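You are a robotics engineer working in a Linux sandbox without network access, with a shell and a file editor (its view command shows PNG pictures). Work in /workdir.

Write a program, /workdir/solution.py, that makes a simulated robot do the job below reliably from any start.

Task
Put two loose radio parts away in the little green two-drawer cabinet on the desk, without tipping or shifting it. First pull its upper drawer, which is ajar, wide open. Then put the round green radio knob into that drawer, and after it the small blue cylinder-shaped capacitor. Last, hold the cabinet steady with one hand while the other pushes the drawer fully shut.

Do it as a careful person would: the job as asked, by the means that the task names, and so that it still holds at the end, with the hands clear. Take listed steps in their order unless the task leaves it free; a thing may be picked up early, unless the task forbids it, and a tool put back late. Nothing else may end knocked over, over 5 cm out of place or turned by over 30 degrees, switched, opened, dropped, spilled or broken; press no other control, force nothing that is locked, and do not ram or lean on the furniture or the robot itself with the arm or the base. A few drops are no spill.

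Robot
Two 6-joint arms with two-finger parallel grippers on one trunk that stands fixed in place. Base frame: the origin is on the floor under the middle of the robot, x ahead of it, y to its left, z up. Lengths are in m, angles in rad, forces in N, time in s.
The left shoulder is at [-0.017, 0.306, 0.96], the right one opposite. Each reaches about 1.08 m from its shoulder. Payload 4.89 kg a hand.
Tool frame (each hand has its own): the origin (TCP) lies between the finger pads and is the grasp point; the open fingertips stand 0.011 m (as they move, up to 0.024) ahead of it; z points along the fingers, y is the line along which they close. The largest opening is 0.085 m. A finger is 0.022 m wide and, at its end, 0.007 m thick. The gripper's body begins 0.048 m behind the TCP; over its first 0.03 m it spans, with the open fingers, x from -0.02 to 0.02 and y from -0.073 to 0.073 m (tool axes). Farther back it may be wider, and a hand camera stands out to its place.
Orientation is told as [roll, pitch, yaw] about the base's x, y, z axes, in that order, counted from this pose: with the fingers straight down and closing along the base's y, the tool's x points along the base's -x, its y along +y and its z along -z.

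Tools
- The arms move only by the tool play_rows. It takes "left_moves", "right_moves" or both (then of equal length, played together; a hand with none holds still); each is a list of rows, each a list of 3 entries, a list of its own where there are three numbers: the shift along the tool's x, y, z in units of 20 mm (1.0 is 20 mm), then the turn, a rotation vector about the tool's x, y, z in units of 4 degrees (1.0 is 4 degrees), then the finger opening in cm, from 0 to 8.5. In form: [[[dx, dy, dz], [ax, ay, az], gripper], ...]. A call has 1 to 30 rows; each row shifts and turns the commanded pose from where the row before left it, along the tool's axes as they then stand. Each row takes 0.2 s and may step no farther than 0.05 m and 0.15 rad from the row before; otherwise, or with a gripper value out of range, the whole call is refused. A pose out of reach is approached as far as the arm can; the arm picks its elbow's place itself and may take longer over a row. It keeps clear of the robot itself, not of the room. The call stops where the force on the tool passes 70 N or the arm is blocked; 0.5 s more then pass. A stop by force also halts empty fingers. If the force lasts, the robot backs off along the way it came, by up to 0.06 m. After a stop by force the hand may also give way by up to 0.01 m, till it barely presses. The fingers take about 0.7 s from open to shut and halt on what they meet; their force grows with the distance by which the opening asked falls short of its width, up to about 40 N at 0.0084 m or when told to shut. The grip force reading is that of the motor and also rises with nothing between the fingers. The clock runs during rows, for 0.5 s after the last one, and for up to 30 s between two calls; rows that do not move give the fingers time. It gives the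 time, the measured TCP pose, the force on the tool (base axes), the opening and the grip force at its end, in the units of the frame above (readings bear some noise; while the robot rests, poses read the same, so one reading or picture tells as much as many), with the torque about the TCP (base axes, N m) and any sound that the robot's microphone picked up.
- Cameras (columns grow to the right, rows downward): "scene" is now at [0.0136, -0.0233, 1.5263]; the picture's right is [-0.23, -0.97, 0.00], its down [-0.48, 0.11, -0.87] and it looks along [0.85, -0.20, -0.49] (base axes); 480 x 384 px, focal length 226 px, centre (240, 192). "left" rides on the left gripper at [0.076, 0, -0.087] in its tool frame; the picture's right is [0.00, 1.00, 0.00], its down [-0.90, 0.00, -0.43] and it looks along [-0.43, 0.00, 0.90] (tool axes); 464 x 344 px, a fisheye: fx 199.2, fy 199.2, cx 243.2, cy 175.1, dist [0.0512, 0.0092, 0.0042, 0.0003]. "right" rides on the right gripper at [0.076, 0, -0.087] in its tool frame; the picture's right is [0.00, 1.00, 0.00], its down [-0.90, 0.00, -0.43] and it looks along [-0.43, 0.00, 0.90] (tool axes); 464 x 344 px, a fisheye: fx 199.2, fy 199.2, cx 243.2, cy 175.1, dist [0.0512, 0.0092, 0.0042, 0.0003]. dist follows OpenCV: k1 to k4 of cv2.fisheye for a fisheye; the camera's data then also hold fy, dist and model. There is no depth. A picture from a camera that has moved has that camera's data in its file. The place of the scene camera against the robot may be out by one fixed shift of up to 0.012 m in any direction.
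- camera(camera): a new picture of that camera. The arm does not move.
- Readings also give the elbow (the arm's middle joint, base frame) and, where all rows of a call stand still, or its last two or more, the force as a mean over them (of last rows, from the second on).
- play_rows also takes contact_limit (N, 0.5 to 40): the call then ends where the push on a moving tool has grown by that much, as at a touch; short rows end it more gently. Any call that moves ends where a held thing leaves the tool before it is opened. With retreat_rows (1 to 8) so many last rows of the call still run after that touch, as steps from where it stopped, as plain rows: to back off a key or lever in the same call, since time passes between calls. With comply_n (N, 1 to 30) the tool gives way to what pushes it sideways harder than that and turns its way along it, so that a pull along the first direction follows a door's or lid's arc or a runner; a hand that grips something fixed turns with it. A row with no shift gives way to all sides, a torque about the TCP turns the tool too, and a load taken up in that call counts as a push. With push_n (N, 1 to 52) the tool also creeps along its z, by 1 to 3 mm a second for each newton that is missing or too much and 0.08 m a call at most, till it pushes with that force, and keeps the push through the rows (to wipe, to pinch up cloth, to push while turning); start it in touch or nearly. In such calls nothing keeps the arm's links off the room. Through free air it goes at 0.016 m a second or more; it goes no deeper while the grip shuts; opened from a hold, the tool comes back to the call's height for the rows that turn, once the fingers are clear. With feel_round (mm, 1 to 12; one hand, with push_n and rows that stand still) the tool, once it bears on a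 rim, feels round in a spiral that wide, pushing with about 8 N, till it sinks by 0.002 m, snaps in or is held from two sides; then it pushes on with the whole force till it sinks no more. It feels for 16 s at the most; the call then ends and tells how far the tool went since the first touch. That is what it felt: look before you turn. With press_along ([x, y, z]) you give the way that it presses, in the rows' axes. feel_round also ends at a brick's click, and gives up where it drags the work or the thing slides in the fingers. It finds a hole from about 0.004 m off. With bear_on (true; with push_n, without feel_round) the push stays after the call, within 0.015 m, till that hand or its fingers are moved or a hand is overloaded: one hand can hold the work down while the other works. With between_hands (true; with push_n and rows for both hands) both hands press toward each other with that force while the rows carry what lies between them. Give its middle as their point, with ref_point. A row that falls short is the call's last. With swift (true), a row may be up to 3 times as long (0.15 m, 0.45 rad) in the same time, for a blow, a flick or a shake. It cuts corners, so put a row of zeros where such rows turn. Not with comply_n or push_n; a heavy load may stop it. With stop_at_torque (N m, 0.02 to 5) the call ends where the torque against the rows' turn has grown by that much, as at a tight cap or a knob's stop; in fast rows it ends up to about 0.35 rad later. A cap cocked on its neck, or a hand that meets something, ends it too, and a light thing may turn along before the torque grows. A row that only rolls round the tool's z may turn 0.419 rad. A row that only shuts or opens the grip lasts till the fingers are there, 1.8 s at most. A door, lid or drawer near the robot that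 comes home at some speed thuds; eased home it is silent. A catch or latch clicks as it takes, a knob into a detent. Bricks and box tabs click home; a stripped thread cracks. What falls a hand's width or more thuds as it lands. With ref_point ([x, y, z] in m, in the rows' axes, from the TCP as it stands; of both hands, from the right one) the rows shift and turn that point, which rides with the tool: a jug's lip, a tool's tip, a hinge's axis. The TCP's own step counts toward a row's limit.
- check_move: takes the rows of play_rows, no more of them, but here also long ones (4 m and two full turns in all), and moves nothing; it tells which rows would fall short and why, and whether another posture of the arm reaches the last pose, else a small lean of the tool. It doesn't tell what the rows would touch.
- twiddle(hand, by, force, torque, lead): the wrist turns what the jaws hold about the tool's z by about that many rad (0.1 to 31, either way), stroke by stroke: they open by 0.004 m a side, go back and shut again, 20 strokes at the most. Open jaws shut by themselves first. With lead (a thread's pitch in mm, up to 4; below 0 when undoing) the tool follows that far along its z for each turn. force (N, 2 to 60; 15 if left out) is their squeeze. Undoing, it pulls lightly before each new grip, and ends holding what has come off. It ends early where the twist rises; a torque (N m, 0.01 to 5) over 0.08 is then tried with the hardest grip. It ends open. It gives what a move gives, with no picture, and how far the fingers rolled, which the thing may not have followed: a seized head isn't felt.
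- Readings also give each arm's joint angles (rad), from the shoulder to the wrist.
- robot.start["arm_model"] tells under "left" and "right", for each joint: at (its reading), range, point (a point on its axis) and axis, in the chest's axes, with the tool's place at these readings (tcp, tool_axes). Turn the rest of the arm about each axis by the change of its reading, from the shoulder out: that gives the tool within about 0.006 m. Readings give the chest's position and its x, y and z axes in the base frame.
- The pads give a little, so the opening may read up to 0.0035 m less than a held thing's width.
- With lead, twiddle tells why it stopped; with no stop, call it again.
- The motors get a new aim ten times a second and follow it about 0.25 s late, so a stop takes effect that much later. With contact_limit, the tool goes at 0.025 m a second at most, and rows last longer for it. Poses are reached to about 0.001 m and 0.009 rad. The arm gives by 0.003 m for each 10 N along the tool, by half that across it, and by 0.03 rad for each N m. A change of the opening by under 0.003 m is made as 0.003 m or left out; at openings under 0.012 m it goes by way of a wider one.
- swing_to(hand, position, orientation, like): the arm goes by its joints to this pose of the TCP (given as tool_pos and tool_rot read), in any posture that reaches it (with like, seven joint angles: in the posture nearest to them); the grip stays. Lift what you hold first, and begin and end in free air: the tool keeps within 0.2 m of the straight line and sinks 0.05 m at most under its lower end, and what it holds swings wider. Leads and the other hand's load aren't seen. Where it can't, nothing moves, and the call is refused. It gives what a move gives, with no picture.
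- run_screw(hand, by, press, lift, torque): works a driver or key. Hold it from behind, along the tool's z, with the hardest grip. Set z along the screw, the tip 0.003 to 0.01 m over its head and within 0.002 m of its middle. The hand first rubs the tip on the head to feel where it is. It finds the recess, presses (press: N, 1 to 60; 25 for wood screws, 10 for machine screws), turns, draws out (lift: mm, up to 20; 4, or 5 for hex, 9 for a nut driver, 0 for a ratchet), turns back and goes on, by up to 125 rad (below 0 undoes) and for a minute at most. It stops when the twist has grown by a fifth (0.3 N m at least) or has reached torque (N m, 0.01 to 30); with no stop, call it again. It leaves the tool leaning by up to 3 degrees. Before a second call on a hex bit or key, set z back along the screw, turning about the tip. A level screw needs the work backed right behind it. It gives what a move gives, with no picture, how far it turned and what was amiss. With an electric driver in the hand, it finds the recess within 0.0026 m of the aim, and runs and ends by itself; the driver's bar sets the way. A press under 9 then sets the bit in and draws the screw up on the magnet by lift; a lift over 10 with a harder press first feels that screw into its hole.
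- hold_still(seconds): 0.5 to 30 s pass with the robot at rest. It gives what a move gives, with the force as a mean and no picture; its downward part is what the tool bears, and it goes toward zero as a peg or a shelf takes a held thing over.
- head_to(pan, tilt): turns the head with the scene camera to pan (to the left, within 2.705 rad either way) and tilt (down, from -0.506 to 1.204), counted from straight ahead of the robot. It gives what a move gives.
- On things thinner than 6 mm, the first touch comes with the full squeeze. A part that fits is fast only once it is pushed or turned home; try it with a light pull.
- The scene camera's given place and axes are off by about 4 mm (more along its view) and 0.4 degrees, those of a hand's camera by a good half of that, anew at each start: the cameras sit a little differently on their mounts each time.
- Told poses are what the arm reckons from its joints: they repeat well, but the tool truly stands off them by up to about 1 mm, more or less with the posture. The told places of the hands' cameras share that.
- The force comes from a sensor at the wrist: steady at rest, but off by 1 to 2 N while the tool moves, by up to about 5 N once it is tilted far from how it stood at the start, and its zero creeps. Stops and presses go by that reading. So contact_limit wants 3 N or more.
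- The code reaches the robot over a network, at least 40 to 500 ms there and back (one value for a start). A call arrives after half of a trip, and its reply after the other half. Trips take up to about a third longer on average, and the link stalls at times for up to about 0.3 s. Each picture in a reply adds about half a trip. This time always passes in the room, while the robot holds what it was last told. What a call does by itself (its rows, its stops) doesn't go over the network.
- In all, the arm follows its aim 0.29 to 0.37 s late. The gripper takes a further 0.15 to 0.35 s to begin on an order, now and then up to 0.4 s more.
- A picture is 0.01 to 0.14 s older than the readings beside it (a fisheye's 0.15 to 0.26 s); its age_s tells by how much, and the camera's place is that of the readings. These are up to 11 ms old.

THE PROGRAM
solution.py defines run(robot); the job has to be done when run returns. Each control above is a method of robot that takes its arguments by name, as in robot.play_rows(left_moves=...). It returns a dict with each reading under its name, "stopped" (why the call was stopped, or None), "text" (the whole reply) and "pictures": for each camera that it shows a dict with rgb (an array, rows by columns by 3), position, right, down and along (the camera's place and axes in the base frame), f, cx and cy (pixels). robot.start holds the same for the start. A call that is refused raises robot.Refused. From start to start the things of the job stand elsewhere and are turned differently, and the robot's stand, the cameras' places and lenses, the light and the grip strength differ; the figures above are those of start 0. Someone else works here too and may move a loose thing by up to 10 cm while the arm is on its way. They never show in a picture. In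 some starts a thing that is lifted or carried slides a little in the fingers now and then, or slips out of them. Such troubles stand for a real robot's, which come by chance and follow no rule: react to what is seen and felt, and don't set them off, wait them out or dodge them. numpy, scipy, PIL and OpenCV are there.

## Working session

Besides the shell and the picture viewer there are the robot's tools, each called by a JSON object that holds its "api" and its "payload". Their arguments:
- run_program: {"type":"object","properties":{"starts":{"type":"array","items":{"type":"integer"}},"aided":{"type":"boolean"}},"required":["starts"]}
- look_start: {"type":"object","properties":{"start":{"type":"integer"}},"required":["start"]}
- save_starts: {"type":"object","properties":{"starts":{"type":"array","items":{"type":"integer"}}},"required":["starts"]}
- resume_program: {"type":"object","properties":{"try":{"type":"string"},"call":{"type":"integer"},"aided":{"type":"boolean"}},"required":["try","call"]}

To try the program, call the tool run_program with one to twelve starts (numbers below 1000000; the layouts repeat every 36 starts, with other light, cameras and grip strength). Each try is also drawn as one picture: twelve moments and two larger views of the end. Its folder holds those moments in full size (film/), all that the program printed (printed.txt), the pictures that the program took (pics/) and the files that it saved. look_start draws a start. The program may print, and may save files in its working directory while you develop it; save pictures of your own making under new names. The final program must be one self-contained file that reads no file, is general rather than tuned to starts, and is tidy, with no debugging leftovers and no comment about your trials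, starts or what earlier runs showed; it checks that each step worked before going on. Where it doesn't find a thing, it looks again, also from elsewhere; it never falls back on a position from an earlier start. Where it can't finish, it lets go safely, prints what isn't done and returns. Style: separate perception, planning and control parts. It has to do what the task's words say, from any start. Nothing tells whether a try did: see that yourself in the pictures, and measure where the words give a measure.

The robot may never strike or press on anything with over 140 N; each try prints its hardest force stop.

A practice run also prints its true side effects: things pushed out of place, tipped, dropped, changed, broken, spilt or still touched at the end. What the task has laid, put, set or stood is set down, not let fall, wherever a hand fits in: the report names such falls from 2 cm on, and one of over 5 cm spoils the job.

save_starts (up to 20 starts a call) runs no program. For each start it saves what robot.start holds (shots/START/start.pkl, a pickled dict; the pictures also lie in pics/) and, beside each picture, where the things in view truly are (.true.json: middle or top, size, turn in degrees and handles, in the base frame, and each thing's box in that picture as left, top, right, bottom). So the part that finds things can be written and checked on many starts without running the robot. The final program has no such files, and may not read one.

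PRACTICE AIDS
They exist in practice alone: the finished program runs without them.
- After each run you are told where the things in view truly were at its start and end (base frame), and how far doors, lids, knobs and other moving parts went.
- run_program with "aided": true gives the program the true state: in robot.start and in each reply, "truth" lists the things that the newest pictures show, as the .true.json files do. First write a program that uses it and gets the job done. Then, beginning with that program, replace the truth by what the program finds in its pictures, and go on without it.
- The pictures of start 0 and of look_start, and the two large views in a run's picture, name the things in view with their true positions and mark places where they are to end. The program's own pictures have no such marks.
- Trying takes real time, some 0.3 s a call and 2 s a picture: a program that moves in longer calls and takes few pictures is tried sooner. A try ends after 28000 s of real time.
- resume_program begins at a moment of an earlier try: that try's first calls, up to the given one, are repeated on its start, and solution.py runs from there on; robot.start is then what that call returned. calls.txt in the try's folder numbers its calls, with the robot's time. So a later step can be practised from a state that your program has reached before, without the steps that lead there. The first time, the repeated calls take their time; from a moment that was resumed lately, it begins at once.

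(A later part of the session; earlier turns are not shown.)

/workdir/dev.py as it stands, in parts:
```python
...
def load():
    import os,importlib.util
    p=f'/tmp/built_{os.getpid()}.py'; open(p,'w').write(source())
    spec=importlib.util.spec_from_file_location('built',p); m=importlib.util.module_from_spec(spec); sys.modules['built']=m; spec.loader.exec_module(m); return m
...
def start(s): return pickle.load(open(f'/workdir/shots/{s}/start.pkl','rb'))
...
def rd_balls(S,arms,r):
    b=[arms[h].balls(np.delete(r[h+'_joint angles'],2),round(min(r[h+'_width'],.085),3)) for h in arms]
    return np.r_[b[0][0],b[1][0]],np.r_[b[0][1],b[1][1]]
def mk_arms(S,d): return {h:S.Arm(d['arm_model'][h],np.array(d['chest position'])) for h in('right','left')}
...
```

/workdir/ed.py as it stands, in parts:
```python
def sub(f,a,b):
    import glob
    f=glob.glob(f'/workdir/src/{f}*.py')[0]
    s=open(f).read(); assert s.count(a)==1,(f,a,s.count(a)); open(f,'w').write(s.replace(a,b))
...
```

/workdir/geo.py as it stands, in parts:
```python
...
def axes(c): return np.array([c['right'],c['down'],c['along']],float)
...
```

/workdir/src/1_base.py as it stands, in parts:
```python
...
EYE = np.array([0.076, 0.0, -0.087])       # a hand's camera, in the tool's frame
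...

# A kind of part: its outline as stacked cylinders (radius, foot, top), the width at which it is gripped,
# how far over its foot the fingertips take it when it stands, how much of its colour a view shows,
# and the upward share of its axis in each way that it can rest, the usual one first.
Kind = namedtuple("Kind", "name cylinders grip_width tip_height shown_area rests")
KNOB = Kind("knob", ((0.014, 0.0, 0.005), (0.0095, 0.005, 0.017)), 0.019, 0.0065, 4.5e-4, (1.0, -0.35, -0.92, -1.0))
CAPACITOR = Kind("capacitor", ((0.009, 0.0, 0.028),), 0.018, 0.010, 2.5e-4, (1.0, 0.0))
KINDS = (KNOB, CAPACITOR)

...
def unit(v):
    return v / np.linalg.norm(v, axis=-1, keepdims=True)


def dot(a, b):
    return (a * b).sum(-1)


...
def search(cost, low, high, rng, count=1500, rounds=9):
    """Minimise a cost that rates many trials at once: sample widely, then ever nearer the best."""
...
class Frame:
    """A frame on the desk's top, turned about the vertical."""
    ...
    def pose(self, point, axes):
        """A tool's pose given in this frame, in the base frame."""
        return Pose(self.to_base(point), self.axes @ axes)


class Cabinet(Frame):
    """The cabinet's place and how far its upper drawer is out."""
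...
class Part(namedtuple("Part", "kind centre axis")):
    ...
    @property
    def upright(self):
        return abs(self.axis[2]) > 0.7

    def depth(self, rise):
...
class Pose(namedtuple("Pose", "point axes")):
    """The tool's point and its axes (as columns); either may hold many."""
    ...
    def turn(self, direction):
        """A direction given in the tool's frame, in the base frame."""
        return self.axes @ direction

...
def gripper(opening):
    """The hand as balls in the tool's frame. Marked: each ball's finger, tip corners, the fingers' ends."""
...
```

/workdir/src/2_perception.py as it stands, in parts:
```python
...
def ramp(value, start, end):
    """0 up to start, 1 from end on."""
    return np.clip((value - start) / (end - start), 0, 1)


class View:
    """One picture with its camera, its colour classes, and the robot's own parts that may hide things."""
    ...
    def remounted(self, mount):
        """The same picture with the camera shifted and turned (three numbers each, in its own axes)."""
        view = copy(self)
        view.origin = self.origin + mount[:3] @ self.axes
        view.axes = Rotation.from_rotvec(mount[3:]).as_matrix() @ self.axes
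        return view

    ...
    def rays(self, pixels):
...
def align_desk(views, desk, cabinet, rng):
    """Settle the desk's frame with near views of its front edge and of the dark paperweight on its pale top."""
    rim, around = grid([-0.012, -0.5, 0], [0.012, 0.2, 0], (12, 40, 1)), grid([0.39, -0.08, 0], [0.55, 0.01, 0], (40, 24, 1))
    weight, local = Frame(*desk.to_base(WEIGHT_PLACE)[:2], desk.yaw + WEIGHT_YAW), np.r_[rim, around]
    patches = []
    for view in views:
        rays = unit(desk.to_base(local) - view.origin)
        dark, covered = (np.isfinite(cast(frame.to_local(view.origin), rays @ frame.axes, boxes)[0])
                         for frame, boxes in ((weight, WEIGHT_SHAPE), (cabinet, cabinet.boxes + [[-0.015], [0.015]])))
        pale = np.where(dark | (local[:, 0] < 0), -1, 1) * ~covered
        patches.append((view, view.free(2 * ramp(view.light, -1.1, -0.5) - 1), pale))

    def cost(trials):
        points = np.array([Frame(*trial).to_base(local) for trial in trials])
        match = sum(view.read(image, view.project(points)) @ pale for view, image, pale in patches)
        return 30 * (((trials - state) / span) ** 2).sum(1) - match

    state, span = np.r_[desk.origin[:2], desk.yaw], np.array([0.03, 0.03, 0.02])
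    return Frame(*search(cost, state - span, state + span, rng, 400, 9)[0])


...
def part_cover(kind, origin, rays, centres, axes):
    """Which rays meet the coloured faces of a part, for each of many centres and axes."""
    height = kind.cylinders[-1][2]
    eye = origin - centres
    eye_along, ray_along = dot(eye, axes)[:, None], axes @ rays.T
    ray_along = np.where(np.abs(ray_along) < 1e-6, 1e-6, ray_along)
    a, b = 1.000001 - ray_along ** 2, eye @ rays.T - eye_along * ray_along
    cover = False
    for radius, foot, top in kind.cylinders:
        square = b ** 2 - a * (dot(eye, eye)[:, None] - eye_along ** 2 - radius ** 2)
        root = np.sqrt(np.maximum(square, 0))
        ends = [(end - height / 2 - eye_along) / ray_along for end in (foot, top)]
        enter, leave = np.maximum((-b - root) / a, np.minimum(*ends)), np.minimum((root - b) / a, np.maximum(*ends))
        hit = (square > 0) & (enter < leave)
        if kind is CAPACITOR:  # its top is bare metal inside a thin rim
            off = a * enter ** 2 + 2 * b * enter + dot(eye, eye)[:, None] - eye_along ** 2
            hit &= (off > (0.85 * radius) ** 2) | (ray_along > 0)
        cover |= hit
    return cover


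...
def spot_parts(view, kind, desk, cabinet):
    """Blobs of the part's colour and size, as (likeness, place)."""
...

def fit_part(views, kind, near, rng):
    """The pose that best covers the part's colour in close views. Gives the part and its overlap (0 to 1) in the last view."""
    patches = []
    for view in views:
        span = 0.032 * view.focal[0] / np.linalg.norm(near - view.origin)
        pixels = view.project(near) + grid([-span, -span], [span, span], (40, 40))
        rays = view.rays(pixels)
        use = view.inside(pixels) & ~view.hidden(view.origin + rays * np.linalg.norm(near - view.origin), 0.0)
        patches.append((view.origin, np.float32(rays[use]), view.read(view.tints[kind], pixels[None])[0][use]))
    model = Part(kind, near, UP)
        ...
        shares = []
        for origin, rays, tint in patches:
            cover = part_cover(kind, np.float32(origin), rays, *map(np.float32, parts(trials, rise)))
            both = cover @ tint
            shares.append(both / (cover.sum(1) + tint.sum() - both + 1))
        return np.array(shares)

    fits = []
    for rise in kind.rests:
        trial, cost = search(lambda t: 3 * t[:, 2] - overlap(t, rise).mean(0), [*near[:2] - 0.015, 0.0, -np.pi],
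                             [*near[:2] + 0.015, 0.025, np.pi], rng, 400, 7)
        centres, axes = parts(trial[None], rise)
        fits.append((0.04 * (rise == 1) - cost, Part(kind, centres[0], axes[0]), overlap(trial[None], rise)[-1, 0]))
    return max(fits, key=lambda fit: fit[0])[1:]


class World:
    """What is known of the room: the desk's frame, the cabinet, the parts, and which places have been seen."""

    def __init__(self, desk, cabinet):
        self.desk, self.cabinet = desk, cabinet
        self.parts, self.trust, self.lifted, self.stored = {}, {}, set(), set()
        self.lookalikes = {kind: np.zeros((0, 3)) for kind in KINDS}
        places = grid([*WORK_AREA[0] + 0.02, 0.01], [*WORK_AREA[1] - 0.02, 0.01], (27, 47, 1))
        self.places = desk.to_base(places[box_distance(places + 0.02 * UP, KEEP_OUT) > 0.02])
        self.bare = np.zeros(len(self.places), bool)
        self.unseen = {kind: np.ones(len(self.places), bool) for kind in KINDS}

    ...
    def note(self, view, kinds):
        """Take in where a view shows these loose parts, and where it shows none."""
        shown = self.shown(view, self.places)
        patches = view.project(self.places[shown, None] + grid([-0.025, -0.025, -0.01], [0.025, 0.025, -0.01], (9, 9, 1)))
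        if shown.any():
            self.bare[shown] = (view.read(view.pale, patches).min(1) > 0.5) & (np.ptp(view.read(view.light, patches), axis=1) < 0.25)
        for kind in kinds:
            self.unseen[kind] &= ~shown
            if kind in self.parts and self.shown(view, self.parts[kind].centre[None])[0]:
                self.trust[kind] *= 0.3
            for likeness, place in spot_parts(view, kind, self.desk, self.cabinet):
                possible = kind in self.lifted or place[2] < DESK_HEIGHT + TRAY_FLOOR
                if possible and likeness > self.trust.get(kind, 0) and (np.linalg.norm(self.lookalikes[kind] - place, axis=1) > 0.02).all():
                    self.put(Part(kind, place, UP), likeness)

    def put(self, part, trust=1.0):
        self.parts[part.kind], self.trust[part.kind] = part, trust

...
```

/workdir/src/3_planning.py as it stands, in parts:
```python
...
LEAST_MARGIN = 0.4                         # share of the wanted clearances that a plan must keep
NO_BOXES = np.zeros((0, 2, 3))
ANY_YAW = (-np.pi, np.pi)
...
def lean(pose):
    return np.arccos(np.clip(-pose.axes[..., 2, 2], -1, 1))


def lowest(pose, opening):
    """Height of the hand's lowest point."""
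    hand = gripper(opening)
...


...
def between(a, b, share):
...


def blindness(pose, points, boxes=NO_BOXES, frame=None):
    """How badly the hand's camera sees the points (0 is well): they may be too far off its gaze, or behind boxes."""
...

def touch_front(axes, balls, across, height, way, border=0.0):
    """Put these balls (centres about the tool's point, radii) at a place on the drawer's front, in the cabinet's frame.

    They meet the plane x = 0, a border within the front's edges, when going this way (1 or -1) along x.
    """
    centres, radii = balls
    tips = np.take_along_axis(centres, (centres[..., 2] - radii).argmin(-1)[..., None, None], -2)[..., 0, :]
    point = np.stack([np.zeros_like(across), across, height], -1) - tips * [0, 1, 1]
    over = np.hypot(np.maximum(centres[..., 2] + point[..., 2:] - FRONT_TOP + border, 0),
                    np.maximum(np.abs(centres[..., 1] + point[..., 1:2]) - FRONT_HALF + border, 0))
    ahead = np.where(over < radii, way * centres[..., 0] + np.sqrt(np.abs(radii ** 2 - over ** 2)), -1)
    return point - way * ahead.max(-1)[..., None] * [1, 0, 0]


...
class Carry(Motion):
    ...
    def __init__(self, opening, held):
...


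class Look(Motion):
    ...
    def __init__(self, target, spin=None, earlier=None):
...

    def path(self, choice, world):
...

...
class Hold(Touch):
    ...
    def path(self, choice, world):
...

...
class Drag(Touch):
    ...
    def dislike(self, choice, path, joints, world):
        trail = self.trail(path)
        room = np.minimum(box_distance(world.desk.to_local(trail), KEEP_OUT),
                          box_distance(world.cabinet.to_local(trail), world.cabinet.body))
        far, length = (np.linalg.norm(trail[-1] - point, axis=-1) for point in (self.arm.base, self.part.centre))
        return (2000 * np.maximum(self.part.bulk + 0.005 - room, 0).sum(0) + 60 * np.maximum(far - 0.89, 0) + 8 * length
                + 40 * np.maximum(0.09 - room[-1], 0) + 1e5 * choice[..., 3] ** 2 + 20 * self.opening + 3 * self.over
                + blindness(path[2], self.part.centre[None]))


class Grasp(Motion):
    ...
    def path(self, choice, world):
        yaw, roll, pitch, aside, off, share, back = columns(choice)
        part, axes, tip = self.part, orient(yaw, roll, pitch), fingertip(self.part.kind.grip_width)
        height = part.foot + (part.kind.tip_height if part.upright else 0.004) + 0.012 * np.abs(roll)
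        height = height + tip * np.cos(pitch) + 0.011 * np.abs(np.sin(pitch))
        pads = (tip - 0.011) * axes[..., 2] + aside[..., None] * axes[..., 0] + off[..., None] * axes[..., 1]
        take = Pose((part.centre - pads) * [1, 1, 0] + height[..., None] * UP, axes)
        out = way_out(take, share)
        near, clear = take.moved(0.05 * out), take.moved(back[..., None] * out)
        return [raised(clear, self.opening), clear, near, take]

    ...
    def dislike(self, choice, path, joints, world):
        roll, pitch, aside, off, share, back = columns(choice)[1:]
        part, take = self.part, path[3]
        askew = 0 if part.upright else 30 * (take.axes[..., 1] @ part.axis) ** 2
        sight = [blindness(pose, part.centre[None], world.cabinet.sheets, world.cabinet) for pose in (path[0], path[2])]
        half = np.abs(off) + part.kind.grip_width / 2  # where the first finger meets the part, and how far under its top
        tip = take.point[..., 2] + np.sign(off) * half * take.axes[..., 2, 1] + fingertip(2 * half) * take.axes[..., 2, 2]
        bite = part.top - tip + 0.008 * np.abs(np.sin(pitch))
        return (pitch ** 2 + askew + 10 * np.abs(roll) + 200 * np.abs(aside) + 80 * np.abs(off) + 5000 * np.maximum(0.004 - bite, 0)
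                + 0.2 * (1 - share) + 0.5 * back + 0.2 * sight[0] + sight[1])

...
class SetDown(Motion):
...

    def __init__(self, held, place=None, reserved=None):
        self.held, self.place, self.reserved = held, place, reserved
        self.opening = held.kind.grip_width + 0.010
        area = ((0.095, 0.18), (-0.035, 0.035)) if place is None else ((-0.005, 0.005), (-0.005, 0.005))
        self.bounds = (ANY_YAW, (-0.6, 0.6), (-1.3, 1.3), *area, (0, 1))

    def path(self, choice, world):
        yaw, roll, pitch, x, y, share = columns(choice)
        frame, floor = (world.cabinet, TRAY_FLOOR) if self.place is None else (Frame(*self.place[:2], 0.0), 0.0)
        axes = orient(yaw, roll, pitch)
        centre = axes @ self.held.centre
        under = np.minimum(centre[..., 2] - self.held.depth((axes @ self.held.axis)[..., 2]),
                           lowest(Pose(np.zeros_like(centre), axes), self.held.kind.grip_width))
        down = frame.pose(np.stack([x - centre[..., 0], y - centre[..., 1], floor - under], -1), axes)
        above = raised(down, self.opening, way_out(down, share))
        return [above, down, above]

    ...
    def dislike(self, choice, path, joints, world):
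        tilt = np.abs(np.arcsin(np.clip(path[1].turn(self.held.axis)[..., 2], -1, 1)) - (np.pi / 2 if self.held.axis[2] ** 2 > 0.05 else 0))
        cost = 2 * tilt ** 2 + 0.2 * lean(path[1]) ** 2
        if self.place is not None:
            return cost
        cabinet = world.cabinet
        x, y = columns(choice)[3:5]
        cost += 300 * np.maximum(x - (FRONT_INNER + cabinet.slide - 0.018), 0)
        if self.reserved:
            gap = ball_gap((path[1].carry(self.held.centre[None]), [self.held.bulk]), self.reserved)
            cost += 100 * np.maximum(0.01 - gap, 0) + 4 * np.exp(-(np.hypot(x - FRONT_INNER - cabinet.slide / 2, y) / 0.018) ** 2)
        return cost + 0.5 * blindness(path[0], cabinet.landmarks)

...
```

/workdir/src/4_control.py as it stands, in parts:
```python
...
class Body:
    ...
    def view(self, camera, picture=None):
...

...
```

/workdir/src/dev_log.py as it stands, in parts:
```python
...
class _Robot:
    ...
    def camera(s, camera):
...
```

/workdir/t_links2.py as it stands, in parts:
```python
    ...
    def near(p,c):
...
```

```bash
cd /workdir; cat src/dev_log.py; cat t_fit.py; cat lg2.sh; cat build.py; cat ed.py
```

```text
# ---------------- development logging (not part of the final program) ----------------
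import pickle as _pk, time as _tm, traceback as _tb
np.set_printoptions(precision=4, suppress=True, linewidth=220)
_L = open("log.txt", "w"); _T = {}; _SHOTS = []; _J = {}; _t0 = _tm.time()
class _Late(BaseException): pass
import threading as _th, os as _os
_LIMIT = 4200
def _kill(): print("WATCHDOG", file=_L, flush=True); _os._exit(3)
_W = _th.Timer(_LIMIT + 300, _kill); _W.daemon = True; _W.start()
def _log(*a):
    if _tm.time() - _t0 > _LIMIT and not _J.get("late"): _J["late"] = 1; raise _Late()
    r = _J["body"].reading if "body" in _J else {}
    print("%6.1f" % r.get("time_s", 0), *a, file=_L, flush=True)
def _truecab():
    t, d = _T.get("card file"), _T.get("upper card file drawer")
    if not t or not d: return None
    h, c = np.array(d["handles"][0]), np.array(t["centre"])
    return Cabinet(c[0], c[1], np.angle(np.exp(1j * np.arctan2(*(h - c)[1::-1])) + np.exp(1j * np.radians(t["yaw"] - 90))), d["now"])
def _cerr(c):
    t = _truecab()
    if t is None: return c.state
    return "err", np.r_[t.to_local(c.origin)[:2] * 1e3, np.degrees((c.yaw - t.yaw + np.pi) % (2 * np.pi) - np.pi), (c.slide - t.slide) * 1e3].round(1), "true", t.state
def _perr(p):
    t = _T.get("radio knob" if p.kind is KNOB else "capacitor")
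    return (p.kind.name, p.centre, "up" if p.upright else p.axis) + (("err", ((p.centre - t["centre"]) * 1e3).round(1), "tilt", t.get("tilt")) if t else ())
class _Robot:
    def __init__(s, r): s.r, s.start, s.Refused = r, r.start, r.Refused; s.upd(r.start)
    def upd(s, x):
        for t in x.get("truth", []): _T[t["name"]] = t
    def camera(s, camera):
        x = s.r.camera(camera=camera); s.upd(x); b = _J["body"]; w = _J.get("world")
        _SHOTS.append(dict(cam=camera, pic=x["pictures"][camera], truth=dict(_T), reading={k: v for k, v in b.reading.items() if k not in ("pictures", "truth")},
                           mount=b.mounts[camera].copy(), cab=w and w.cabinet.state, desk=w and (*w.desk.origin[:2], w.desk.yaw), who=[f.name for f in _tb.extract_stack()[-6:-2]]))
        _log("  picture", len(_SHOTS) - 1, camera); return x
    def head_to(s, **k): return s.r.head_to(**k)
    def swing_to(s, **k):
        x = s.r.swing_to(**k); s.upd(x); h = k["hand"]
        _log("     swing", h, np.array(k["like"]), "->", x[h + "_joint angles"], x["stopped"]); return x
    def play_rows(s, **k):
        x = s.r.play_rows(**k); s.upd(x); h = "left" if "left_moves" in k else "right"
        _log("     rows", h, len(k[h + "_moves"]), {a: b for a, b in k.items() if "moves" not in a and a != "press_along"}, x[h + "_tool_pos"], "F", x.get(h + "_mean force", x[h + "_force"]),
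             "oF", x[OTHER[h] + "_force"], "w", x[h + "_width"], (x["stopped"] or "")[:110], x.get("heard") or "", *(["J", x[h + "_joint angles"], "knob", _T.get("radio knob", {}).get("centre")] if "draw_near" in [f.name for f in _tb.extract_stack()] else []))
        return x
def _wrap(owner, name, show):
    f = getattr(owner, name) if owner else globals()[name]
    def g(*a, **k):
        out = f(*a, **k); show(out, *a, **k); return out
    setattr(owner, name, g) if owner else globals().__setitem__(name, g)
def _enter(owner, name):
    f = getattr(owner, name)
    def g(*a, **k):
        _log(">>", name, *[x.name for x in a[1:] if isinstance(x, Kind)], "(real %.0f)" % (_tm.time() - _t0))
        try: return f(*a, **k)
        except Trouble as e: _log("!!", name, e); raise
    setattr(owner, name, g)
for _n in "sight search_on hold_cabinet measure_cabinet confirm_cabinet find inspect ready_pair pull_drawer push_drawer draw_near pick_up set_down set_aside withdraw".split(): _enter(Job, _n)
_wrap(Body, "__init__", lambda o, s, *a: _J.update(body=s))
_wrap(World, "__init__", lambda o, s, *a: (_J.update(world=s), _log("desk", s.desk.origin, s.desk.yaw)))
_wrap(None, "fit_cabinet", lambda o, v, *a: _log("   fit_cab", len(v), "%.2f" % o[2], *_cerr(o[0]), *([(o[1] * 1e3).round(1)] if len(v) > 2 else [])))
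_wrap(None, "fit_part", lambda o, v, *a: _log("   fit_part", len(v), "%.2f" % o[1], *_perr(o[0])))
_wrap(World, "put", lambda o, s, p, t=1: _log("   put %.2f" % t, *_perr(p)))
_wrap(Planner, "plan", lambda p, *a: _log("   plan", p.hand, type(p.motion).__name__, "c%.1f m%.2f" % (p.cost, p.margin), p.choice.round(3)))
_wrap(Planner, "adapt", lambda p, *a: _log("   adapt", p.hand, type(p.motion).__name__, "c%.1f m%.2f" % (p.cost, p.margin), p.choice.round(3)))
_run = run
def run(robot):
    try: _run(_Robot(robot))
    except (Exception, _Late): _log(_tb.format_exc()); print(_tb.format_exc()[-600:])
    finally: _pk.dump(_SHOTS, open("shots.pkl", "wb")); print("pictures", len(_SHOTS), "real %.0f s" % (_tm.time() - _t0))
ATTEMPTS = 3
from dev import *
import glob,time
S=load(); rng=np.random.default_rng(0)
runs=sorted(glob.glob('runs/018_*')+glob.glob('runs/02[0-9]*')+glob.glob('runs/03*'))
only=sys.argv[1] if len(sys.argv)>1 else ''
st={}
for r in runs:
    try: sh=pickle.load(open(r+'/shots.pkl','rb'))
    except Exception: continue
    s=int(r.split('start')[1]); arms=mk_arms(S,start(s%36)); last={}
    for i,x in enumerate(sh):
        w='inspect' if 'inspect' in x['who'] else 'sight' if 'sight' in x['who'] else None
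        if not w: continue
        v=None
        for kind,n in ((S.KNOB,'radio knob'),(S.CAPACITOR,'capacitor')):
            t=x['truth'].get(n)
            if not t: continue
            c=np.array(t['centre']); p=x['pic']; d=c-p['position']; dist=np.linalg.norm(d)
            if dist>(0.42 if w=='sight' else .22) or (w=='sight' and d@p['along']/dist<.93): continue
            if only=='tilt' and t['tilt']<10: continue
            v=v or S.View(p,rd_balls(S,arms,x['reading'])).remounted(x['mount'])
            sp=[q for _,q in S.spot_parts(v,kind,S.Frame(*x['desk']),S.Cabinet(*x['cab'])) if np.linalg.norm(q-c)<.025]
            if not sp: continue
            V=[v]
            if w=='inspect' and kind in last and np.linalg.norm(last[kind][1]-c)<.003: V=[last[kind][0],v]
            last[kind]=v,c
            P,o=S.fit_part(V,kind,sp[0],rng); e=(P.centre-c)*1e3; tl=np.degrees(np.arccos(P.axis[2]))
            st.setdefault((n,w,t['tilt']>10),[]).append((*e,abs(tl-t['tilt'])>35))
            if t['tilt']>10 or abs(tl)>10 or np.abs(e).max()>5: print(r[5:],i,n[:5],w,len(V),'true tilt',t['tilt'],'yaw',t['yaw'],'fit %.0f %.0f o%.2f'%(tl,np.degrees(np.arctan2(P.axis[1],P.axis[0])),o),e.round(1),'z %.3f'%c[2],flush=True)
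for k,v in st.items(): v=np.array(v); print(k,len(v),'mean',v.mean(0).round(2),'rms',np.sqrt((v**2).mean(0))[:3].round(1))
#!/bin/bash
grep -v "fit_cab 1\|swing \|plan left Grasp c[0-9][0-9][0-9]" runs/$1/log.txt | grep -v "rows .* {} " | sed -e 's/true \[[^]]*\]//' -e 's/ oF \[[^]]*\]//' -e 's/; the commanded pose now//' -e 's/the force on the tool changed by as much as was asked/TOUCH/' -e "s/{'contact_limit': /cl/" -e 's/ J \[[^]]*\]//' -e 's/   */ /g' | cut -c1-170
import sys,dev
s=dev.source()
if 'final' not in sys.argv: s+=open('/workdir/src/dev_log.py').read()
open('/workdir/solution.py','w').write(s); compile(s,'solution.py','exec'); print(len(s.splitlines()),'lines')
def sub(f,a,b):
    import glob
    f=glob.glob(f'/workdir/src/{f}*.py')[0]
    s=open(f).read(); assert s.count(a)==1,(f,a,s.count(a)); open(f,'w').write(s.replace(a,b))
def between(f,a,b,new):
    import glob
    f=glob.glob(f'/workdir/src/{f}*.py')[0]
    s=open(f).read(); assert s.count(a)==1,(f,a,s.count(a)); i=s.index(a); j=s.index(b,i+len(a)) if b else len(s); open(f,'w').write(s[:i]+new+s[j:])
```

```bash
cd /workdir; cp -r src src_bak_2105; cat > e1.py <<'EOF'
from ed import *
sub(1,'(1.0, -0.35, -0.92, -1.0))','(1.0, -0.3, -0.92))')
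sub(2,'a, b = 1.000001 - ray_along ** 2, eye @ rays.T','a, b = np.maximum(1 - ray_along ** 2, 1e-6), eye @ rays.T')
sub(2,'''def fit_part(views, kind, near, rng):
    """The pose that best covers the part's colour in close views. Gives the part and its overlap (0 to 1) in the last view."""''',
'''def fit_part(views, kind, near, rests, rng):
    """The pose that best covers the part's colour in near views, and its overlap (0 to 1) in the last of them.

    In doubt it takes the part to lie low, since fingers that are sent too deep feel what it rests on.
    """''')
sub(2,'''    for rise in kind.rests:
        trial, cost = search(lambda t: 3 * t[:, 2] - overlap''','''    for rise in rests:
        trial, cost = search(lambda t: HP * t[:, 2] - overlap''')
sub(2,'''fits.append((0.04 * (rise == 1) - cost,''','''fits.append((BIAS * (rise == 1) - cost,''')
sub(2,'''class World:''','''HP, BIAS = 3, 0.04


class World:''')
EOF
python e1.py
cat > t_fit2.py <<'EOF'
from dev import *
import glob,time,os
S=load(); rng=np.random.default_rng(0)
runs=sorted(glob.glob('runs/018_*')+glob.glob('runs/02[0-9]*')+glob.glob('runs/03*'))
cases=[]
for r in runs:
    try: sh=pickle.load(open(r+'/shots.pkl','rb'))
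    except Exception: continue
    s=int(r.split('start')[1]); arms=mk_arms(S,start(s%36)); last={}
    for i,x in enumerate(sh):
        w='inspect' if 'inspect' in x['who'] else 'sight' if 'sight' in x['who'] else None
        if not w: continue
        v=None
        for kind,n in ((S.KNOB,'radio knob'),(S.CAPACITOR,'capacitor')):
            t=x['truth'].get(n)
            if not t: continue
            c=np.array(t['centre']); p=x['pic']; d=c-p['position']; dist=np.linalg.norm(d)
            if dist>(0.42 if w=='sight' else .22) or (w=='sight' and d@p['along']/dist<.93): continue
            v=v or S.View(p,rd_balls(S,arms,x['reading'])).remounted(x['mount'])
            sp=[q for _,q in S.spot_parts(v,kind,S.Frame(*x['desk']),S.Cabinet(*x['cab'])) if np.linalg.norm(q-c)<.025]
            if not sp: continue
            V=[v]
            if w=='inspect' and kind in last and np.linalg.norm(last[kind][1]-c)<.003: V=[last[kind][0],v]
            last[kind]=v,c
            cases.append((r[5:],i,kind,n,w,V,sp[0],t))
print(len(cases),flush=True)
for hp,bias in eval(sys.argv[1]):
    S.HP,S.BIAS=hp,bias; st={}; print('==',hp,bias)
    for r,i,kind,n,w,V,sp,t in cases:
        c=np.array(t['centre'])
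        if c[2]>0.8: continue
        rests=kind.rests if (t['tilt']>10 or kind is S.CAPACITOR or len(sys.argv)>2) else (1.0,)
        P,o=S.fit_part(V,kind,sp,rests,rng); e=(P.centre-c)*1e3; tl=np.degrees(np.arccos(P.axis[2]))
        st.setdefault((n,w,t['tilt']>10),[]).append((*e,abs(tl-t['tilt'])>35))
        if t['tilt']>10: print('  ',r,i,n[:5],w,len(V),'true tilt',t['tilt'],'fit %.0f o%.2f'%(tl,o),e.round(1),'foot %.1f'%((P.foot-.735)*1e3),flush=True)
    for k,v in st.items(): v=np.array(v); print(k,len(v),'mean',v.mean(0).round(2),'rms',np.sqrt((v**2).mean(0))[:3].round(1),'max',np.abs(v).max(0)[:3].round(1),flush=True)
EOF
cat dev.py | head -40
export OMP_NUM_THREADS=1 OPENBLAS_NUM_THREADS=1
(timeout 550 python t_fit2.py "[(3,0.04),(8,0.02)]" all > f1.txt 2>&1 &) ; timeout 550 python t_fit2.py "[(8,0.04),(14,0.02)]" all > f2.txt 2>&1; sleep 5; cat f1.txt f2.txt
```

```text
import glob,pickle,types,sys
import numpy as np
def source(): return ''.join(open(f).read() for f in sorted(glob.glob('/workdir/src/[0-9]_*.py')))
def load():
    import os,importlib.util
    p=f'/tmp/built_{os.getpid()}.py'; open(p,'w').write(source())
    spec=importlib.util.spec_from_file_location('built',p); m=importlib.util.module_from_spec(spec); sys.modules['built']=m; spec.loader.exec_module(m); return m
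NAMES='reach joint furnL furnH deskL deskH cabL cabH parts self other'.split()
def why(P,p,other):
    path=p.motion.path(p.choice,P.world); ch=p.motion.checks(path,P.world)
    M=np.array([P.margins(p.hand,*P.arms[p.hand].inverse(c.pose,p.motion.over),c,p.motion,other) for c in ch])
    return ','.join('%s%.1f'%(NAMES[i],M[:,i].min()) for i in np.argsort(M.min(0))[:3] if M[:,i].min()<1)
np.set_printoptions(precision=4,suppress=True,linewidth=200)
def start(s): return pickle.load(open(f'/workdir/shots/{s}/start.pkl','rb'))
def rd_pose(S,r,h): return S.Pose(np.array(r[h+'_tool_pos']), S.Rotation.from_euler('xyz',r[h+'_tool_rot']).as_matrix()*[-1,1,-1])
def rd_balls(S,arms,r):
    b=[arms[h].balls(np.delete(r[h+'_joint angles'],2),round(min(r[h+'_width'],.085),3)) for h in arms]
    return np.r_[b[0][0],b[1][0]],np.r_[b[0][1],b[1][1]]
def mk_arms(S,d): return {h:S.Arm(d['arm_model'][h],np.array(d['chest position'])) for h in('right','left')}
def true_cab(S,T):
    t=T['card file']; d=T['upper card file drawer']
    h=np.array(d['handles'][0]); c=np.array(t['centre']); y1=np.arctan2(*(h-c)[1::-1]); y2=np.radians(t['yaw']-90)
    y=np.angle(np.exp(1j*y1)+np.exp(1j*y2))
    return S.Cabinet(c[0],c[1],y,d['now'])
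232
== 3 0.04
   021_start17 10 radio sight 1 true tilt 105 fit 107 o0.77 [-4.7  0.4  2.3] foot 0.0
   021_start17 11 radio inspect 2 true tilt 105 fit 0 o0.88 [ 1.2 -1.2 -1.3] foot 0.2
   021_start26 12 radio sight 1 true tilt 105 fit 107 o0.77 [-1.5 -0.1  2.3] foot 0.0
   021_start26 13 radio sight 1 true tilt 105 fit 107 o0.72 [ 0.4 -1.2  2.3] foot 0.0
   021_start26 14 radio sight 1 true tilt 105 fit 107 o0.72 [-1.4 -0.6  3.8] foot 1.5
   021_start26 15 radio sight 1 true tilt 105 fit 107 o0.77 [-1.9 -0.3  3.6] foot 1.3
   021_start26 16 radio sight 1 true tilt 105 fit 107 o0.78 [-1.2 -0.6  2.3] foot 0.0
   021_start26 17 radio sight 1 true tilt 105 fit 107 o0.74 [ 0.5 -0.8  2.6] foot 0.3
   021_start26 18 radio sight 1 true tilt 105 fit 107 o0.78 [-1.7 -0.   2.4] foot 0.1
   027_start11 17 capac sight 1 true tilt 90 fit 90 o0.85 [ 2.1 -0.7 -3.6] foot 1.4
   027_start11 18 capac inspect 2 true tilt 90 fit 90 o0.90 [ 2.8  0.8 -4.9] foot 0.1
   027_start11 19 capac sight 1 true tilt 90 fit 90 o0.84 [ 2.1 -1.6 -5. ] foot 0.0
   027_start11 20 capac inspect 2 true tilt 90 fit 90 o0.89 [ 2.2  0.2 -3.4] foot 1.6
   027_start31 13 radio sight 1 true tilt 157 fit 0 o0.84 [11.5 -2.2 -3.5] foot 0.0
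   027_start31 14 radio inspect 2 true tilt 157 fit 0 o0.94 [ 5.8 -2.2  6.2] foot 9.7
   027_start31 16 radio sight 1 true tilt 157 fit 0 o0.89 [11.2 -2.9 -1.9] foot 1.6
   027_start31 17 radio inspect 2 true tilt 157 fit 0 o0.93 [ 6.1 -2.5  8.5] foot 12.0
('radio knob', 'sight', False) 100 mean [-1.43 -1.09  1.88  0.28] rms [2.6 2.2 3. ] max [8.6 8.7 8.6]
('radio knob', 'inspect', False) 29 mean [-0.43 -0.16  0.53  0.  ] rms [1.3 0.9 0.5] max [3.3 2.5 0.9]
('capacitor', 'sight', False) 21 mean [ 2.59  0.04 -5.2   0.  ] rms [2.9 1.2 5.5] max [4.9 3.1 6. ]
('capacitor', 'inspect', False) 18 mean [ 1.03 -0.23 -1.12  0.  ] rms [2.3 1.2 2.9] max [5.4 2.8 6. ]
('radio knob', 'sight', True) 10 mean [ 1.11 -0.83  1.62  0.2 ] rms [5.4 1.3 2.8] max [11.5  2.9  3.8]
('radio knob', 'inspect', True) 3 mean [ 4.32 -1.98  4.45  1.  ] rms [4.9 2.1 6.1] max [6.1 2.5 8.5]
('capacitor', 'sight', True) 2 mean [ 2.1  -1.16 -4.32  0.  ] rms [2.1 1.3 4.4] max [2.1 1.6 5. ]
('capacitor', 'inspect', True) 2 mean [ 2.51  0.52 -4.15  0.  ] rms [2.5 0.6 4.2] max [2.8 0.8 4.9]
== 8 0.02
   021_start17 10 radio sight 1 true tilt 105 fit 107 o0.77 [-5.1 -2.5  2.4] foot 0.1
   021_start17 11 radio inspect 2 true tilt 105 fit 0 o0.89 [ 1.1 -1.2 -1.5] foot 0.0
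   021_start26 12 radio sight 1 true tilt 105 fit 107 o0.76 [-2.1  0.5  2.4] foot 0.1
   021_start26 13 radio sight 1 true tilt 105 fit 107 o0.72 [-0.4 -0.7  2.3] foot 0.0
   021_start26 14 radio sight 1 true tilt 105 fit 107 o0.71 [-1.2 -1.3  2.5] foot 0.2
   021_start26 15 radio sight 1 true tilt 105 fit 107 o0.72 [-0.4  0.6  2.6] foot 0.3
   021_start26 16 radio sight 1 true tilt 105 fit 107 o0.71 [-0.9  1.3  2.3] foot 0.0
   021_start26 17 radio sight 1 true tilt 105 fit 107 o0.73 [-0.5 -1.   3.7] foot 1.4
   021_start26 18 radio sight 1 true tilt 105 fit 107 o0.77 [-0.7 -0.4  2.4] foot 0.1
   027_start11 17 capac sight 1 true tilt 90 fit 90 o0.85 [ 2.7 -0.5 -5. ] foot 0.0
   027_start11 18 capac inspect 2 true tilt 90 fit 90 o0.91 [ 3.   1.2 -4.9] foot 0.1
   027_start11 19 capac sight 1 true tilt 90 fit 90 o0.84 [ 2.2 -0.8 -3.9] foot 1.1
   027_start11 20 capac inspect 2 true tilt 90 fit 90 o0.88 [ 2.8  0.1 -5. ] foot 0.0
   027_start31 13 radio sight 1 true tilt 157 fit 0 o0.84 [11.5 -2.2 -3.5] foot 0.0
   027_start31 14 radio inspect 2 true tilt 157 fit 157 o0.94 [ 4.7 -4.2 -0.4] foot 0.0
   027_start31 16 radio sight 1 true tilt 157 fit 0 o0.89 [11.9 -2.8 -3.5] foot 0.0
   027_start31 17 radio inspect 2 true tilt 157 fit 157 o0.94 [ 5.1 -4.5  0.1] foot 0.6
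('radio knob', 'sight', False) 100 mean [-2.25 -1.52  2.49  0.48] rms [3.3 2.6 3.2] max [6.7 5.9 6.2]
('radio knob', 'inspect', False) 29 mean [-0.4  -0.2   0.51  0.  ] rms [1.4 1.  0.5] max [3.4 2.1 0.6]
('capacitor', 'sight', False) 21 mean [ 2.86  0.15 -5.89  0.  ] rms [3.  1.2 5.9] max [5. 3. 6.]
('capacitor', 'inspect', False) 18 mean [ 1.54 -0.13 -2.61  0.  ] rms [3.3 1.5 3.7] max [8.4 3.8 6. ]
('radio knob', 'sight', True) 10 mean [ 1.22 -0.84  1.36  0.2 ] rms [5.5 1.6 2.8] max [11.9  2.8  3.7]
('radio knob', 'inspect', True) 3 mean [ 3.64 -3.3  -0.62  0.33] rms [4.  3.6 0.9] max [5.1 4.5 1.5]
('capacitor', 'sight', True) 2 mean [ 2.42 -0.65 -4.46  0.  ] rms [2.4 0.7 4.5] max [2.7 0.8 5. ]
('capacitor', 'inspect', True) 2 mean [ 2.89  0.65 -4.94  0.  ] rms [2.9 0.8 4.9] max [3.  1.2 5. ]
232
== 8 0.04
   021_start17 10 radio sight 1 true tilt 105 fit 107 o0.79 [-5.1 -0.1  2.6] foot 0.3
   021_start17 11 radio inspect 2 true tilt 105 fit 0 o0.89 [ 1.2 -1.2 -1.5] foot 0.0
   021_start26 12 radio sight 1 true tilt 105 fit 107 o0.76 [-1.1 -0.5  2.3] foot 0.0
   021_start26 13 radio sight 1 true tilt 105 fit 107 o0.71 [-0.1 -0.2  2.3] foot 0.0
   021_start26 14 radio sight 1 true tilt 105 fit 107 o0.72 [-0.8 -0.6  2.9] foot 0.6
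   021_start26 15 radio sight 1 true tilt 105 fit 107 o0.77 [-1.5 -0.4  2.3] foot 0.0
   021_start26 16 radio sight 1 true tilt 105 fit 107 o0.76 [-2.5 -0.5  3.5] foot 1.2
   021_start26 17 radio sight 1 true tilt 105 fit 107 o0.73 [-1.3 -0.6  4.8] foot 2.5
   021_start26 18 radio sight 1 true tilt 105 fit 107 o0.78 [-1.6 -0.6  2.5] foot 0.2
   027_start11 17 capac sight 1 true tilt 90 fit 90 o0.84 [ 3.4  0.2 -4.4] foot 0.6
   027_start11 18 capac inspect 2 true tilt 90 fit 90 o0.90 [ 2.5  0.7 -4.2] foot 0.8
   027_start11 19 capac sight 1 true tilt 90 fit 90 o0.84 [ 2.4 -0.6 -5. ] foot 0.0
   027_start11 20 capac inspect 2 true tilt 90 fit 90 o0.89 [ 2.8  0.3 -5. ] foot 0.0
   027_start31 13 radio sight 1 true tilt 157 fit 0 o0.84 [11.5 -2.2 -3.5] foot 0.0
   027_start31 14 radio inspect 2 true tilt 157 fit 157 o0.94 [ 4.7 -4.  -0.4] foot 0.0
   027_start31 16 radio sight 1 true tilt 157 fit 0 o0.89 [11.9 -2.7 -3.5] foot 0.0
   027_start31 17 radio inspect 2 true tilt 157 fit 157 o0.93 [ 7.9 -2.8 -0.5] foot 0.0
('radio knob', 'sight', False) 100 mean [-1.41 -1.08  1.64  0.29] rms [2.5 2.  2.4] max [6.7 6.6 5.1]
('radio knob', 'inspect', False) 29 mean [-0.42 -0.09  0.51  0.  ] rms [1.3 1.  0.5] max [3.4 2.5 0.7]
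('capacitor', 'sight', False) 21 mean [ 2.86  0.34 -5.88  0.  ] rms [3.1 1.3 5.9] max [5.3 3.6 6. ]
('capacitor', 'inspect', False) 18 mean [ 1.71 -0.21 -2.98  0.  ] rms [3.6 1.5 4. ] max [8.7 3.8 6. ]
('radio knob', 'sight', True) 10 mean [ 0.95 -0.84  1.64  0.2 ] rms [5.6 1.2 3.1] max [11.9  2.7  4.8]
('radio knob', 'inspect', True) 3 mean [ 4.59 -2.66 -0.79  0.33] rms [5.4 2.9 0.9] max [7.9 4.  1.5]
('capacitor', 'sight', True) 2 mean [ 2.88 -0.19 -4.7   0.  ] rms [2.9 0.4 4.7] max [3.4 0.6 5. ]
('capacitor', 'inspect', True) 2 mean [ 2.66  0.5  -4.58  0.  ] rms [2.7 0.6 4.6] max [2.8 0.7 5. ]
== 14 0.02
   021_start17 10 radio sight 1 true tilt 105 fit 107 o0.77 [-5.3 -0.1  2.4] foot 0.1
   021_start17 11 radio inspect 2 true tilt 105 fit 0 o0.89 [ 1.2 -1.2 -1.5] foot 0.0
   021_start26 12 radio sight 1 true tilt 105 fit 107 o0.71 [-0.5  0.8  2.3] foot 0.0
   021_start26 13 radio sight 1 true tilt 105 fit 107 o0.72 [-0.3 -0.3  2.3] foot 0.0
   021_start26 14 radio sight 1 true tilt 105 fit 107 o0.68 [0.1 1.  2.5] foot 0.2
   021_start26 15 radio sight 1 true tilt 105 fit 107 o0.72 [-0.6  0.4  2.3] foot 0.0
   021_start26 16 radio sight 1 true tilt 105 fit 107 o0.71 [-0.6  0.7  2.3] foot 0.0
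   021_start26 17 radio sight 1 true tilt 105 fit 107 o0.74 [-0.3 -0.5  2.6] foot 0.3
   021_start26 18 radio sight 1 true tilt 105 fit 107 o0.78 [-2.3  0.1  3.4] foot 1.1
   027_start11 17 capac sight 1 true tilt 90 fit 90 o0.85 [ 2.7 -0.3 -5. ] foot 0.0
   027_start11 18 capac inspect 2 true tilt 90 fit 90 o0.91 [ 2.7  0.8 -5. ] foot 0.0
   027_start11 19 capac sight 1 true tilt 90 fit 90 o0.83 [ 1.4 -1.8 -5. ] foot 0.0
   027_start11 20 capac inspect 2 true tilt 90 fit 90 o0.90 [ 3.1  0.5 -5. ] foot 0.0
   027_start31 13 radio sight 1 true tilt 157 fit 0 o0.84 [11.5 -2.2 -3.5] foot 0.0
   027_start31 14 radio inspect 2 true tilt 157 fit 157 o0.94 [ 4.6 -4.3 -0.4] foot 0.0
   027_start31 16 radio sight 1 true tilt 157 fit 0 o0.89 [12.  -2.6 -3.5] foot 0.0
   027_start31 17 radio inspect 2 true tilt 157 fit 157 o0.92 [ 7.6 -2.1 -0.5] foot 0.0
('radio knob', 'sight', False) 100 mean [-2.25 -1.43  2.39  0.48] rms [3.3 2.6 3.1] max [7.6 6.  6. ]
('radio knob', 'inspect', False) 29 mean [-0.38 -0.18  0.52  0.  ] rms [1.4 1.  0.5] max [3.4 2.3 0.8]
('capacitor', 'sight', False) 21 mean [ 2.93  0.24 -5.96  0.  ] rms [3.1 1.3 6. ] max [4.9 3.2 6. ]
('capacitor', 'inspect', False) 18 mean [ 2.06 -0.05 -4.17  0.  ] rms [3.8 1.7 4.7] max [8.7 3.5 6. ]
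('radio knob', 'sight', True) 10 mean [ 1.36 -0.27  1.32  0.2 ] rms [5.6 1.2 2.8] max [12.   2.6  3.5]
('radio knob', 'inspect', True) 3 mean [ 4.43 -2.53 -0.8   0.33] rms [5.1 2.9 0.9] max [7.6 4.3 1.5]
('capacitor', 'sight', True) 2 mean [ 2.06 -1.05 -4.99  0.  ] rms [2.2 1.3 5. ] max [2.7 1.8 5. ]
('capacitor', 'inspect', True) 2 mean [ 2.91  0.66 -4.99  0.  ] rms [2.9 0.7 5. ] max [3.1 0.8 5. ]
```

```bash
cd /workdir; cat > e2.py <<'EOF'
from ed import *
between(1,'# A kind of part: its outline','KINDS = ','''# A kind of part: its outline as stacked cylinders (radius, foot, top), the width at which it is gripped,
# how far over its foot the fingertips take it, how much of its colour a view shows, the upward share of
# its axis in each way that it can rest (the usual one first), and how unlikely it is to lie on something (per m).
Kind = namedtuple("Kind", "name cylinders grip_width tip_height shown_area rests height_cost")
KNOB = Kind("knob", ((0.014, 0.0, 0.005), (0.0095, 0.005, 0.017)), 0.019, 0.0065, 4.5e-4, (1.0, -0.3, -0.92), 8.0)
CAPACITOR = Kind("capacitor", ((0.009, 0.0, 0.028),), 0.018, 0.010, 2.5e-4, (1.0, 0.0), 2.0)
''')
sub(1,'''    def upright(self):
        return abs(self.axis[2]) > 0.7
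''','''    def lying(self):
        return abs(self.axis[2]) < 0.1
''')
sub(2,'''HP, BIAS = 3, 0.04


''','')
between(2,'def fit_part(','    patches = []','''def fit_part(views, kind, near, favour, rng):
    """The pose that best covers the part's colour in near views, and its overlap (0 to 1) in the last of them.

    Its usual way of resting is favoured by this much overlap.
    """
''')
sub(2,'''    for rise in rests:
        trial, cost = search(lambda t: HP * t[:, 2] - overlap(t, rise).mean(0), [*near[:2] - 0.015, 0.0, -np.pi],
                             [*near[:2] + 0.015, 0.025, np.pi], rng, 400, 7)''','''    for rise in kind.rests:
        trial, cost = search(lambda trials: kind.height_cost * trials[:, 2] - overlap(trials, rise).mean(0),
                             [*near[:2] - 0.015, 0.0, -np.pi], [*near[:2] + 0.015, 0.025, np.pi], rng, 400, 7)''')
sub(2,'BIAS * (rise == 1)','favour * (rise == kind.rests[0])')
sub(2,'''        self.parts, self.trust, self.lifted, self.stored = {}, {}, set(), set()
''','''        self.parts, self.trust, self.handled, self.stored = {}, {}, set(), set()
        self.sightings = {kind: [] for kind in KINDS}
''')
sub(2,'possible = kind in self.lifted or','possible = kind in self.handled or')
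sub(2,'''    def put(self, part, trust=1.0):''','''    def refit(self, kind, view, place, rng):
        """Fit a part to a near view that shows it at a place, and to the latest others that do. Gives the overlap."""
        earlier = [sighting for sighting in self.sightings[kind] if np.linalg.norm(sighting[1] - place) < 0.015]
        self.sightings[kind] = [*earlier[-2:], (view, place)]
        part, overlap = fit_part([view for view, _ in self.sightings[kind]], kind, place, 0.02 if kind in self.handled else 0.15, rng)
        self.put(part)
        return overlap

    def handle(self, kind):
        """A part is about to be touched; after that it may lie anyhow and anywhere."""
        self.handled.add(kind)
        self.sightings[kind] = []

    def put(self, part, trust=1.0):''')
sub(3,'(part.kind.tip_height if part.upright else 0.004)','(0.004 if part.lying else part.kind.tip_height)')
sub(3,'askew = 0 if part.upright else 30 * (take.axes[..., 1] @ part.axis) ** 2','askew = 30 * part.lying * (take.axes[..., 1] @ part.axis) ** 2')
sub(3,'''def touch_front(''','''def self_hiding(pose, point, opening):
    """How much (0 to 1) the hand's own fingers hide a part at this point from its camera."""
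    hand = gripper(opening)
    ray = unit(((point - pose.point)[..., None, :] @ pose.axes)[..., 0, :] - EYE)
    centres, radii = hand.centres[hand.side != 0] - EYE, hand.radii[hand.side != 0]
    return ramp((np.sqrt(np.abs(dot(centres, centres) - (ray @ centres.T) ** 2)) - radii).min(-1), 0.014, -0.004)


def touch_front(''')
sub(3,'''                + blindness(path[2], self.part.centre[None]))''','''                + blindness(path[2], self.part.centre[None]) + 2 * self_hiding(path[2], self.part.centre, self.opening))''')
sub(3,'''    def __init__(self, held, place=None, reserved=None):
        self.held, self.place, self.reserved = held, place, reserved
        self.opening = held.kind.grip_width + 0.010''','''    def __init__(self, held, width, place=None, reserved=None):
        self.held, self.width, self.place, self.reserved = held, width, place, reserved
        self.opening = width + RELEASE''')
sub(3,'lowest(Pose(np.zeros_like(centre), axes), self.held.kind.grip_width))','lowest(Pose(np.zeros_like(centre), axes), self.width))')
sub(3,'''NO_BOXES = ''','''RELEASE = 0.010                            # how far the fingers open to let go
NO_BOXES = ''')
between(3,'        tilt = np.abs(np.arcsin(','        if self.place is not None:','''        rise = np.clip(path[1].turn(self.held.axis)[..., 2:], -1, 1)
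        rest = min(self.held.kind.rests, key=lambda rest: abs(rest + self.held.axis[2]))
        cost = 2 * (np.arcsin(rise) - np.arcsin(rest)) ** 2 + 0.2 * lean(path[1]) ** 2
''')
EOF
python e2.py; grep -n "lifted\|upright" src/*.py; grep -n "rise = np.clip(path" -A4 src/3_planning.py
```

```text
src/5_job.py:122:        if kind in world.lifted and kind not in world.parts:  # it may have fallen into the drawer
src/5_job.py:151:        askew = not part.upright and abs(part.axis @ self.body.pose(plan.hand).axes[:, 1]) > 0.3
src/5_job.py:303:        self.world.lifted.add(plan.motion.part.kind)
src/dev_log.py:27:    return (p.kind.name, p.centre, "up" if p.upright else p.axis) + (("err", ((p.centre - t["centre"]) * 1e3).round(1), "tilt", t.get("tilt")) if t else ())
363:        rise = np.clip(path[1].turn(self.held.axis)[..., 2:], -1, 1)
364-        rest = min(self.held.kind.rests, key=lambda rest: abs(rest + self.held.axis[2]))
365-        cost = 2 * (np.arcsin(rise) - np.arcsin(rest)) ** 2 + 0.2 * lean(path[1]) ** 2
366-        if self.place is not None:
367-            return cost
```

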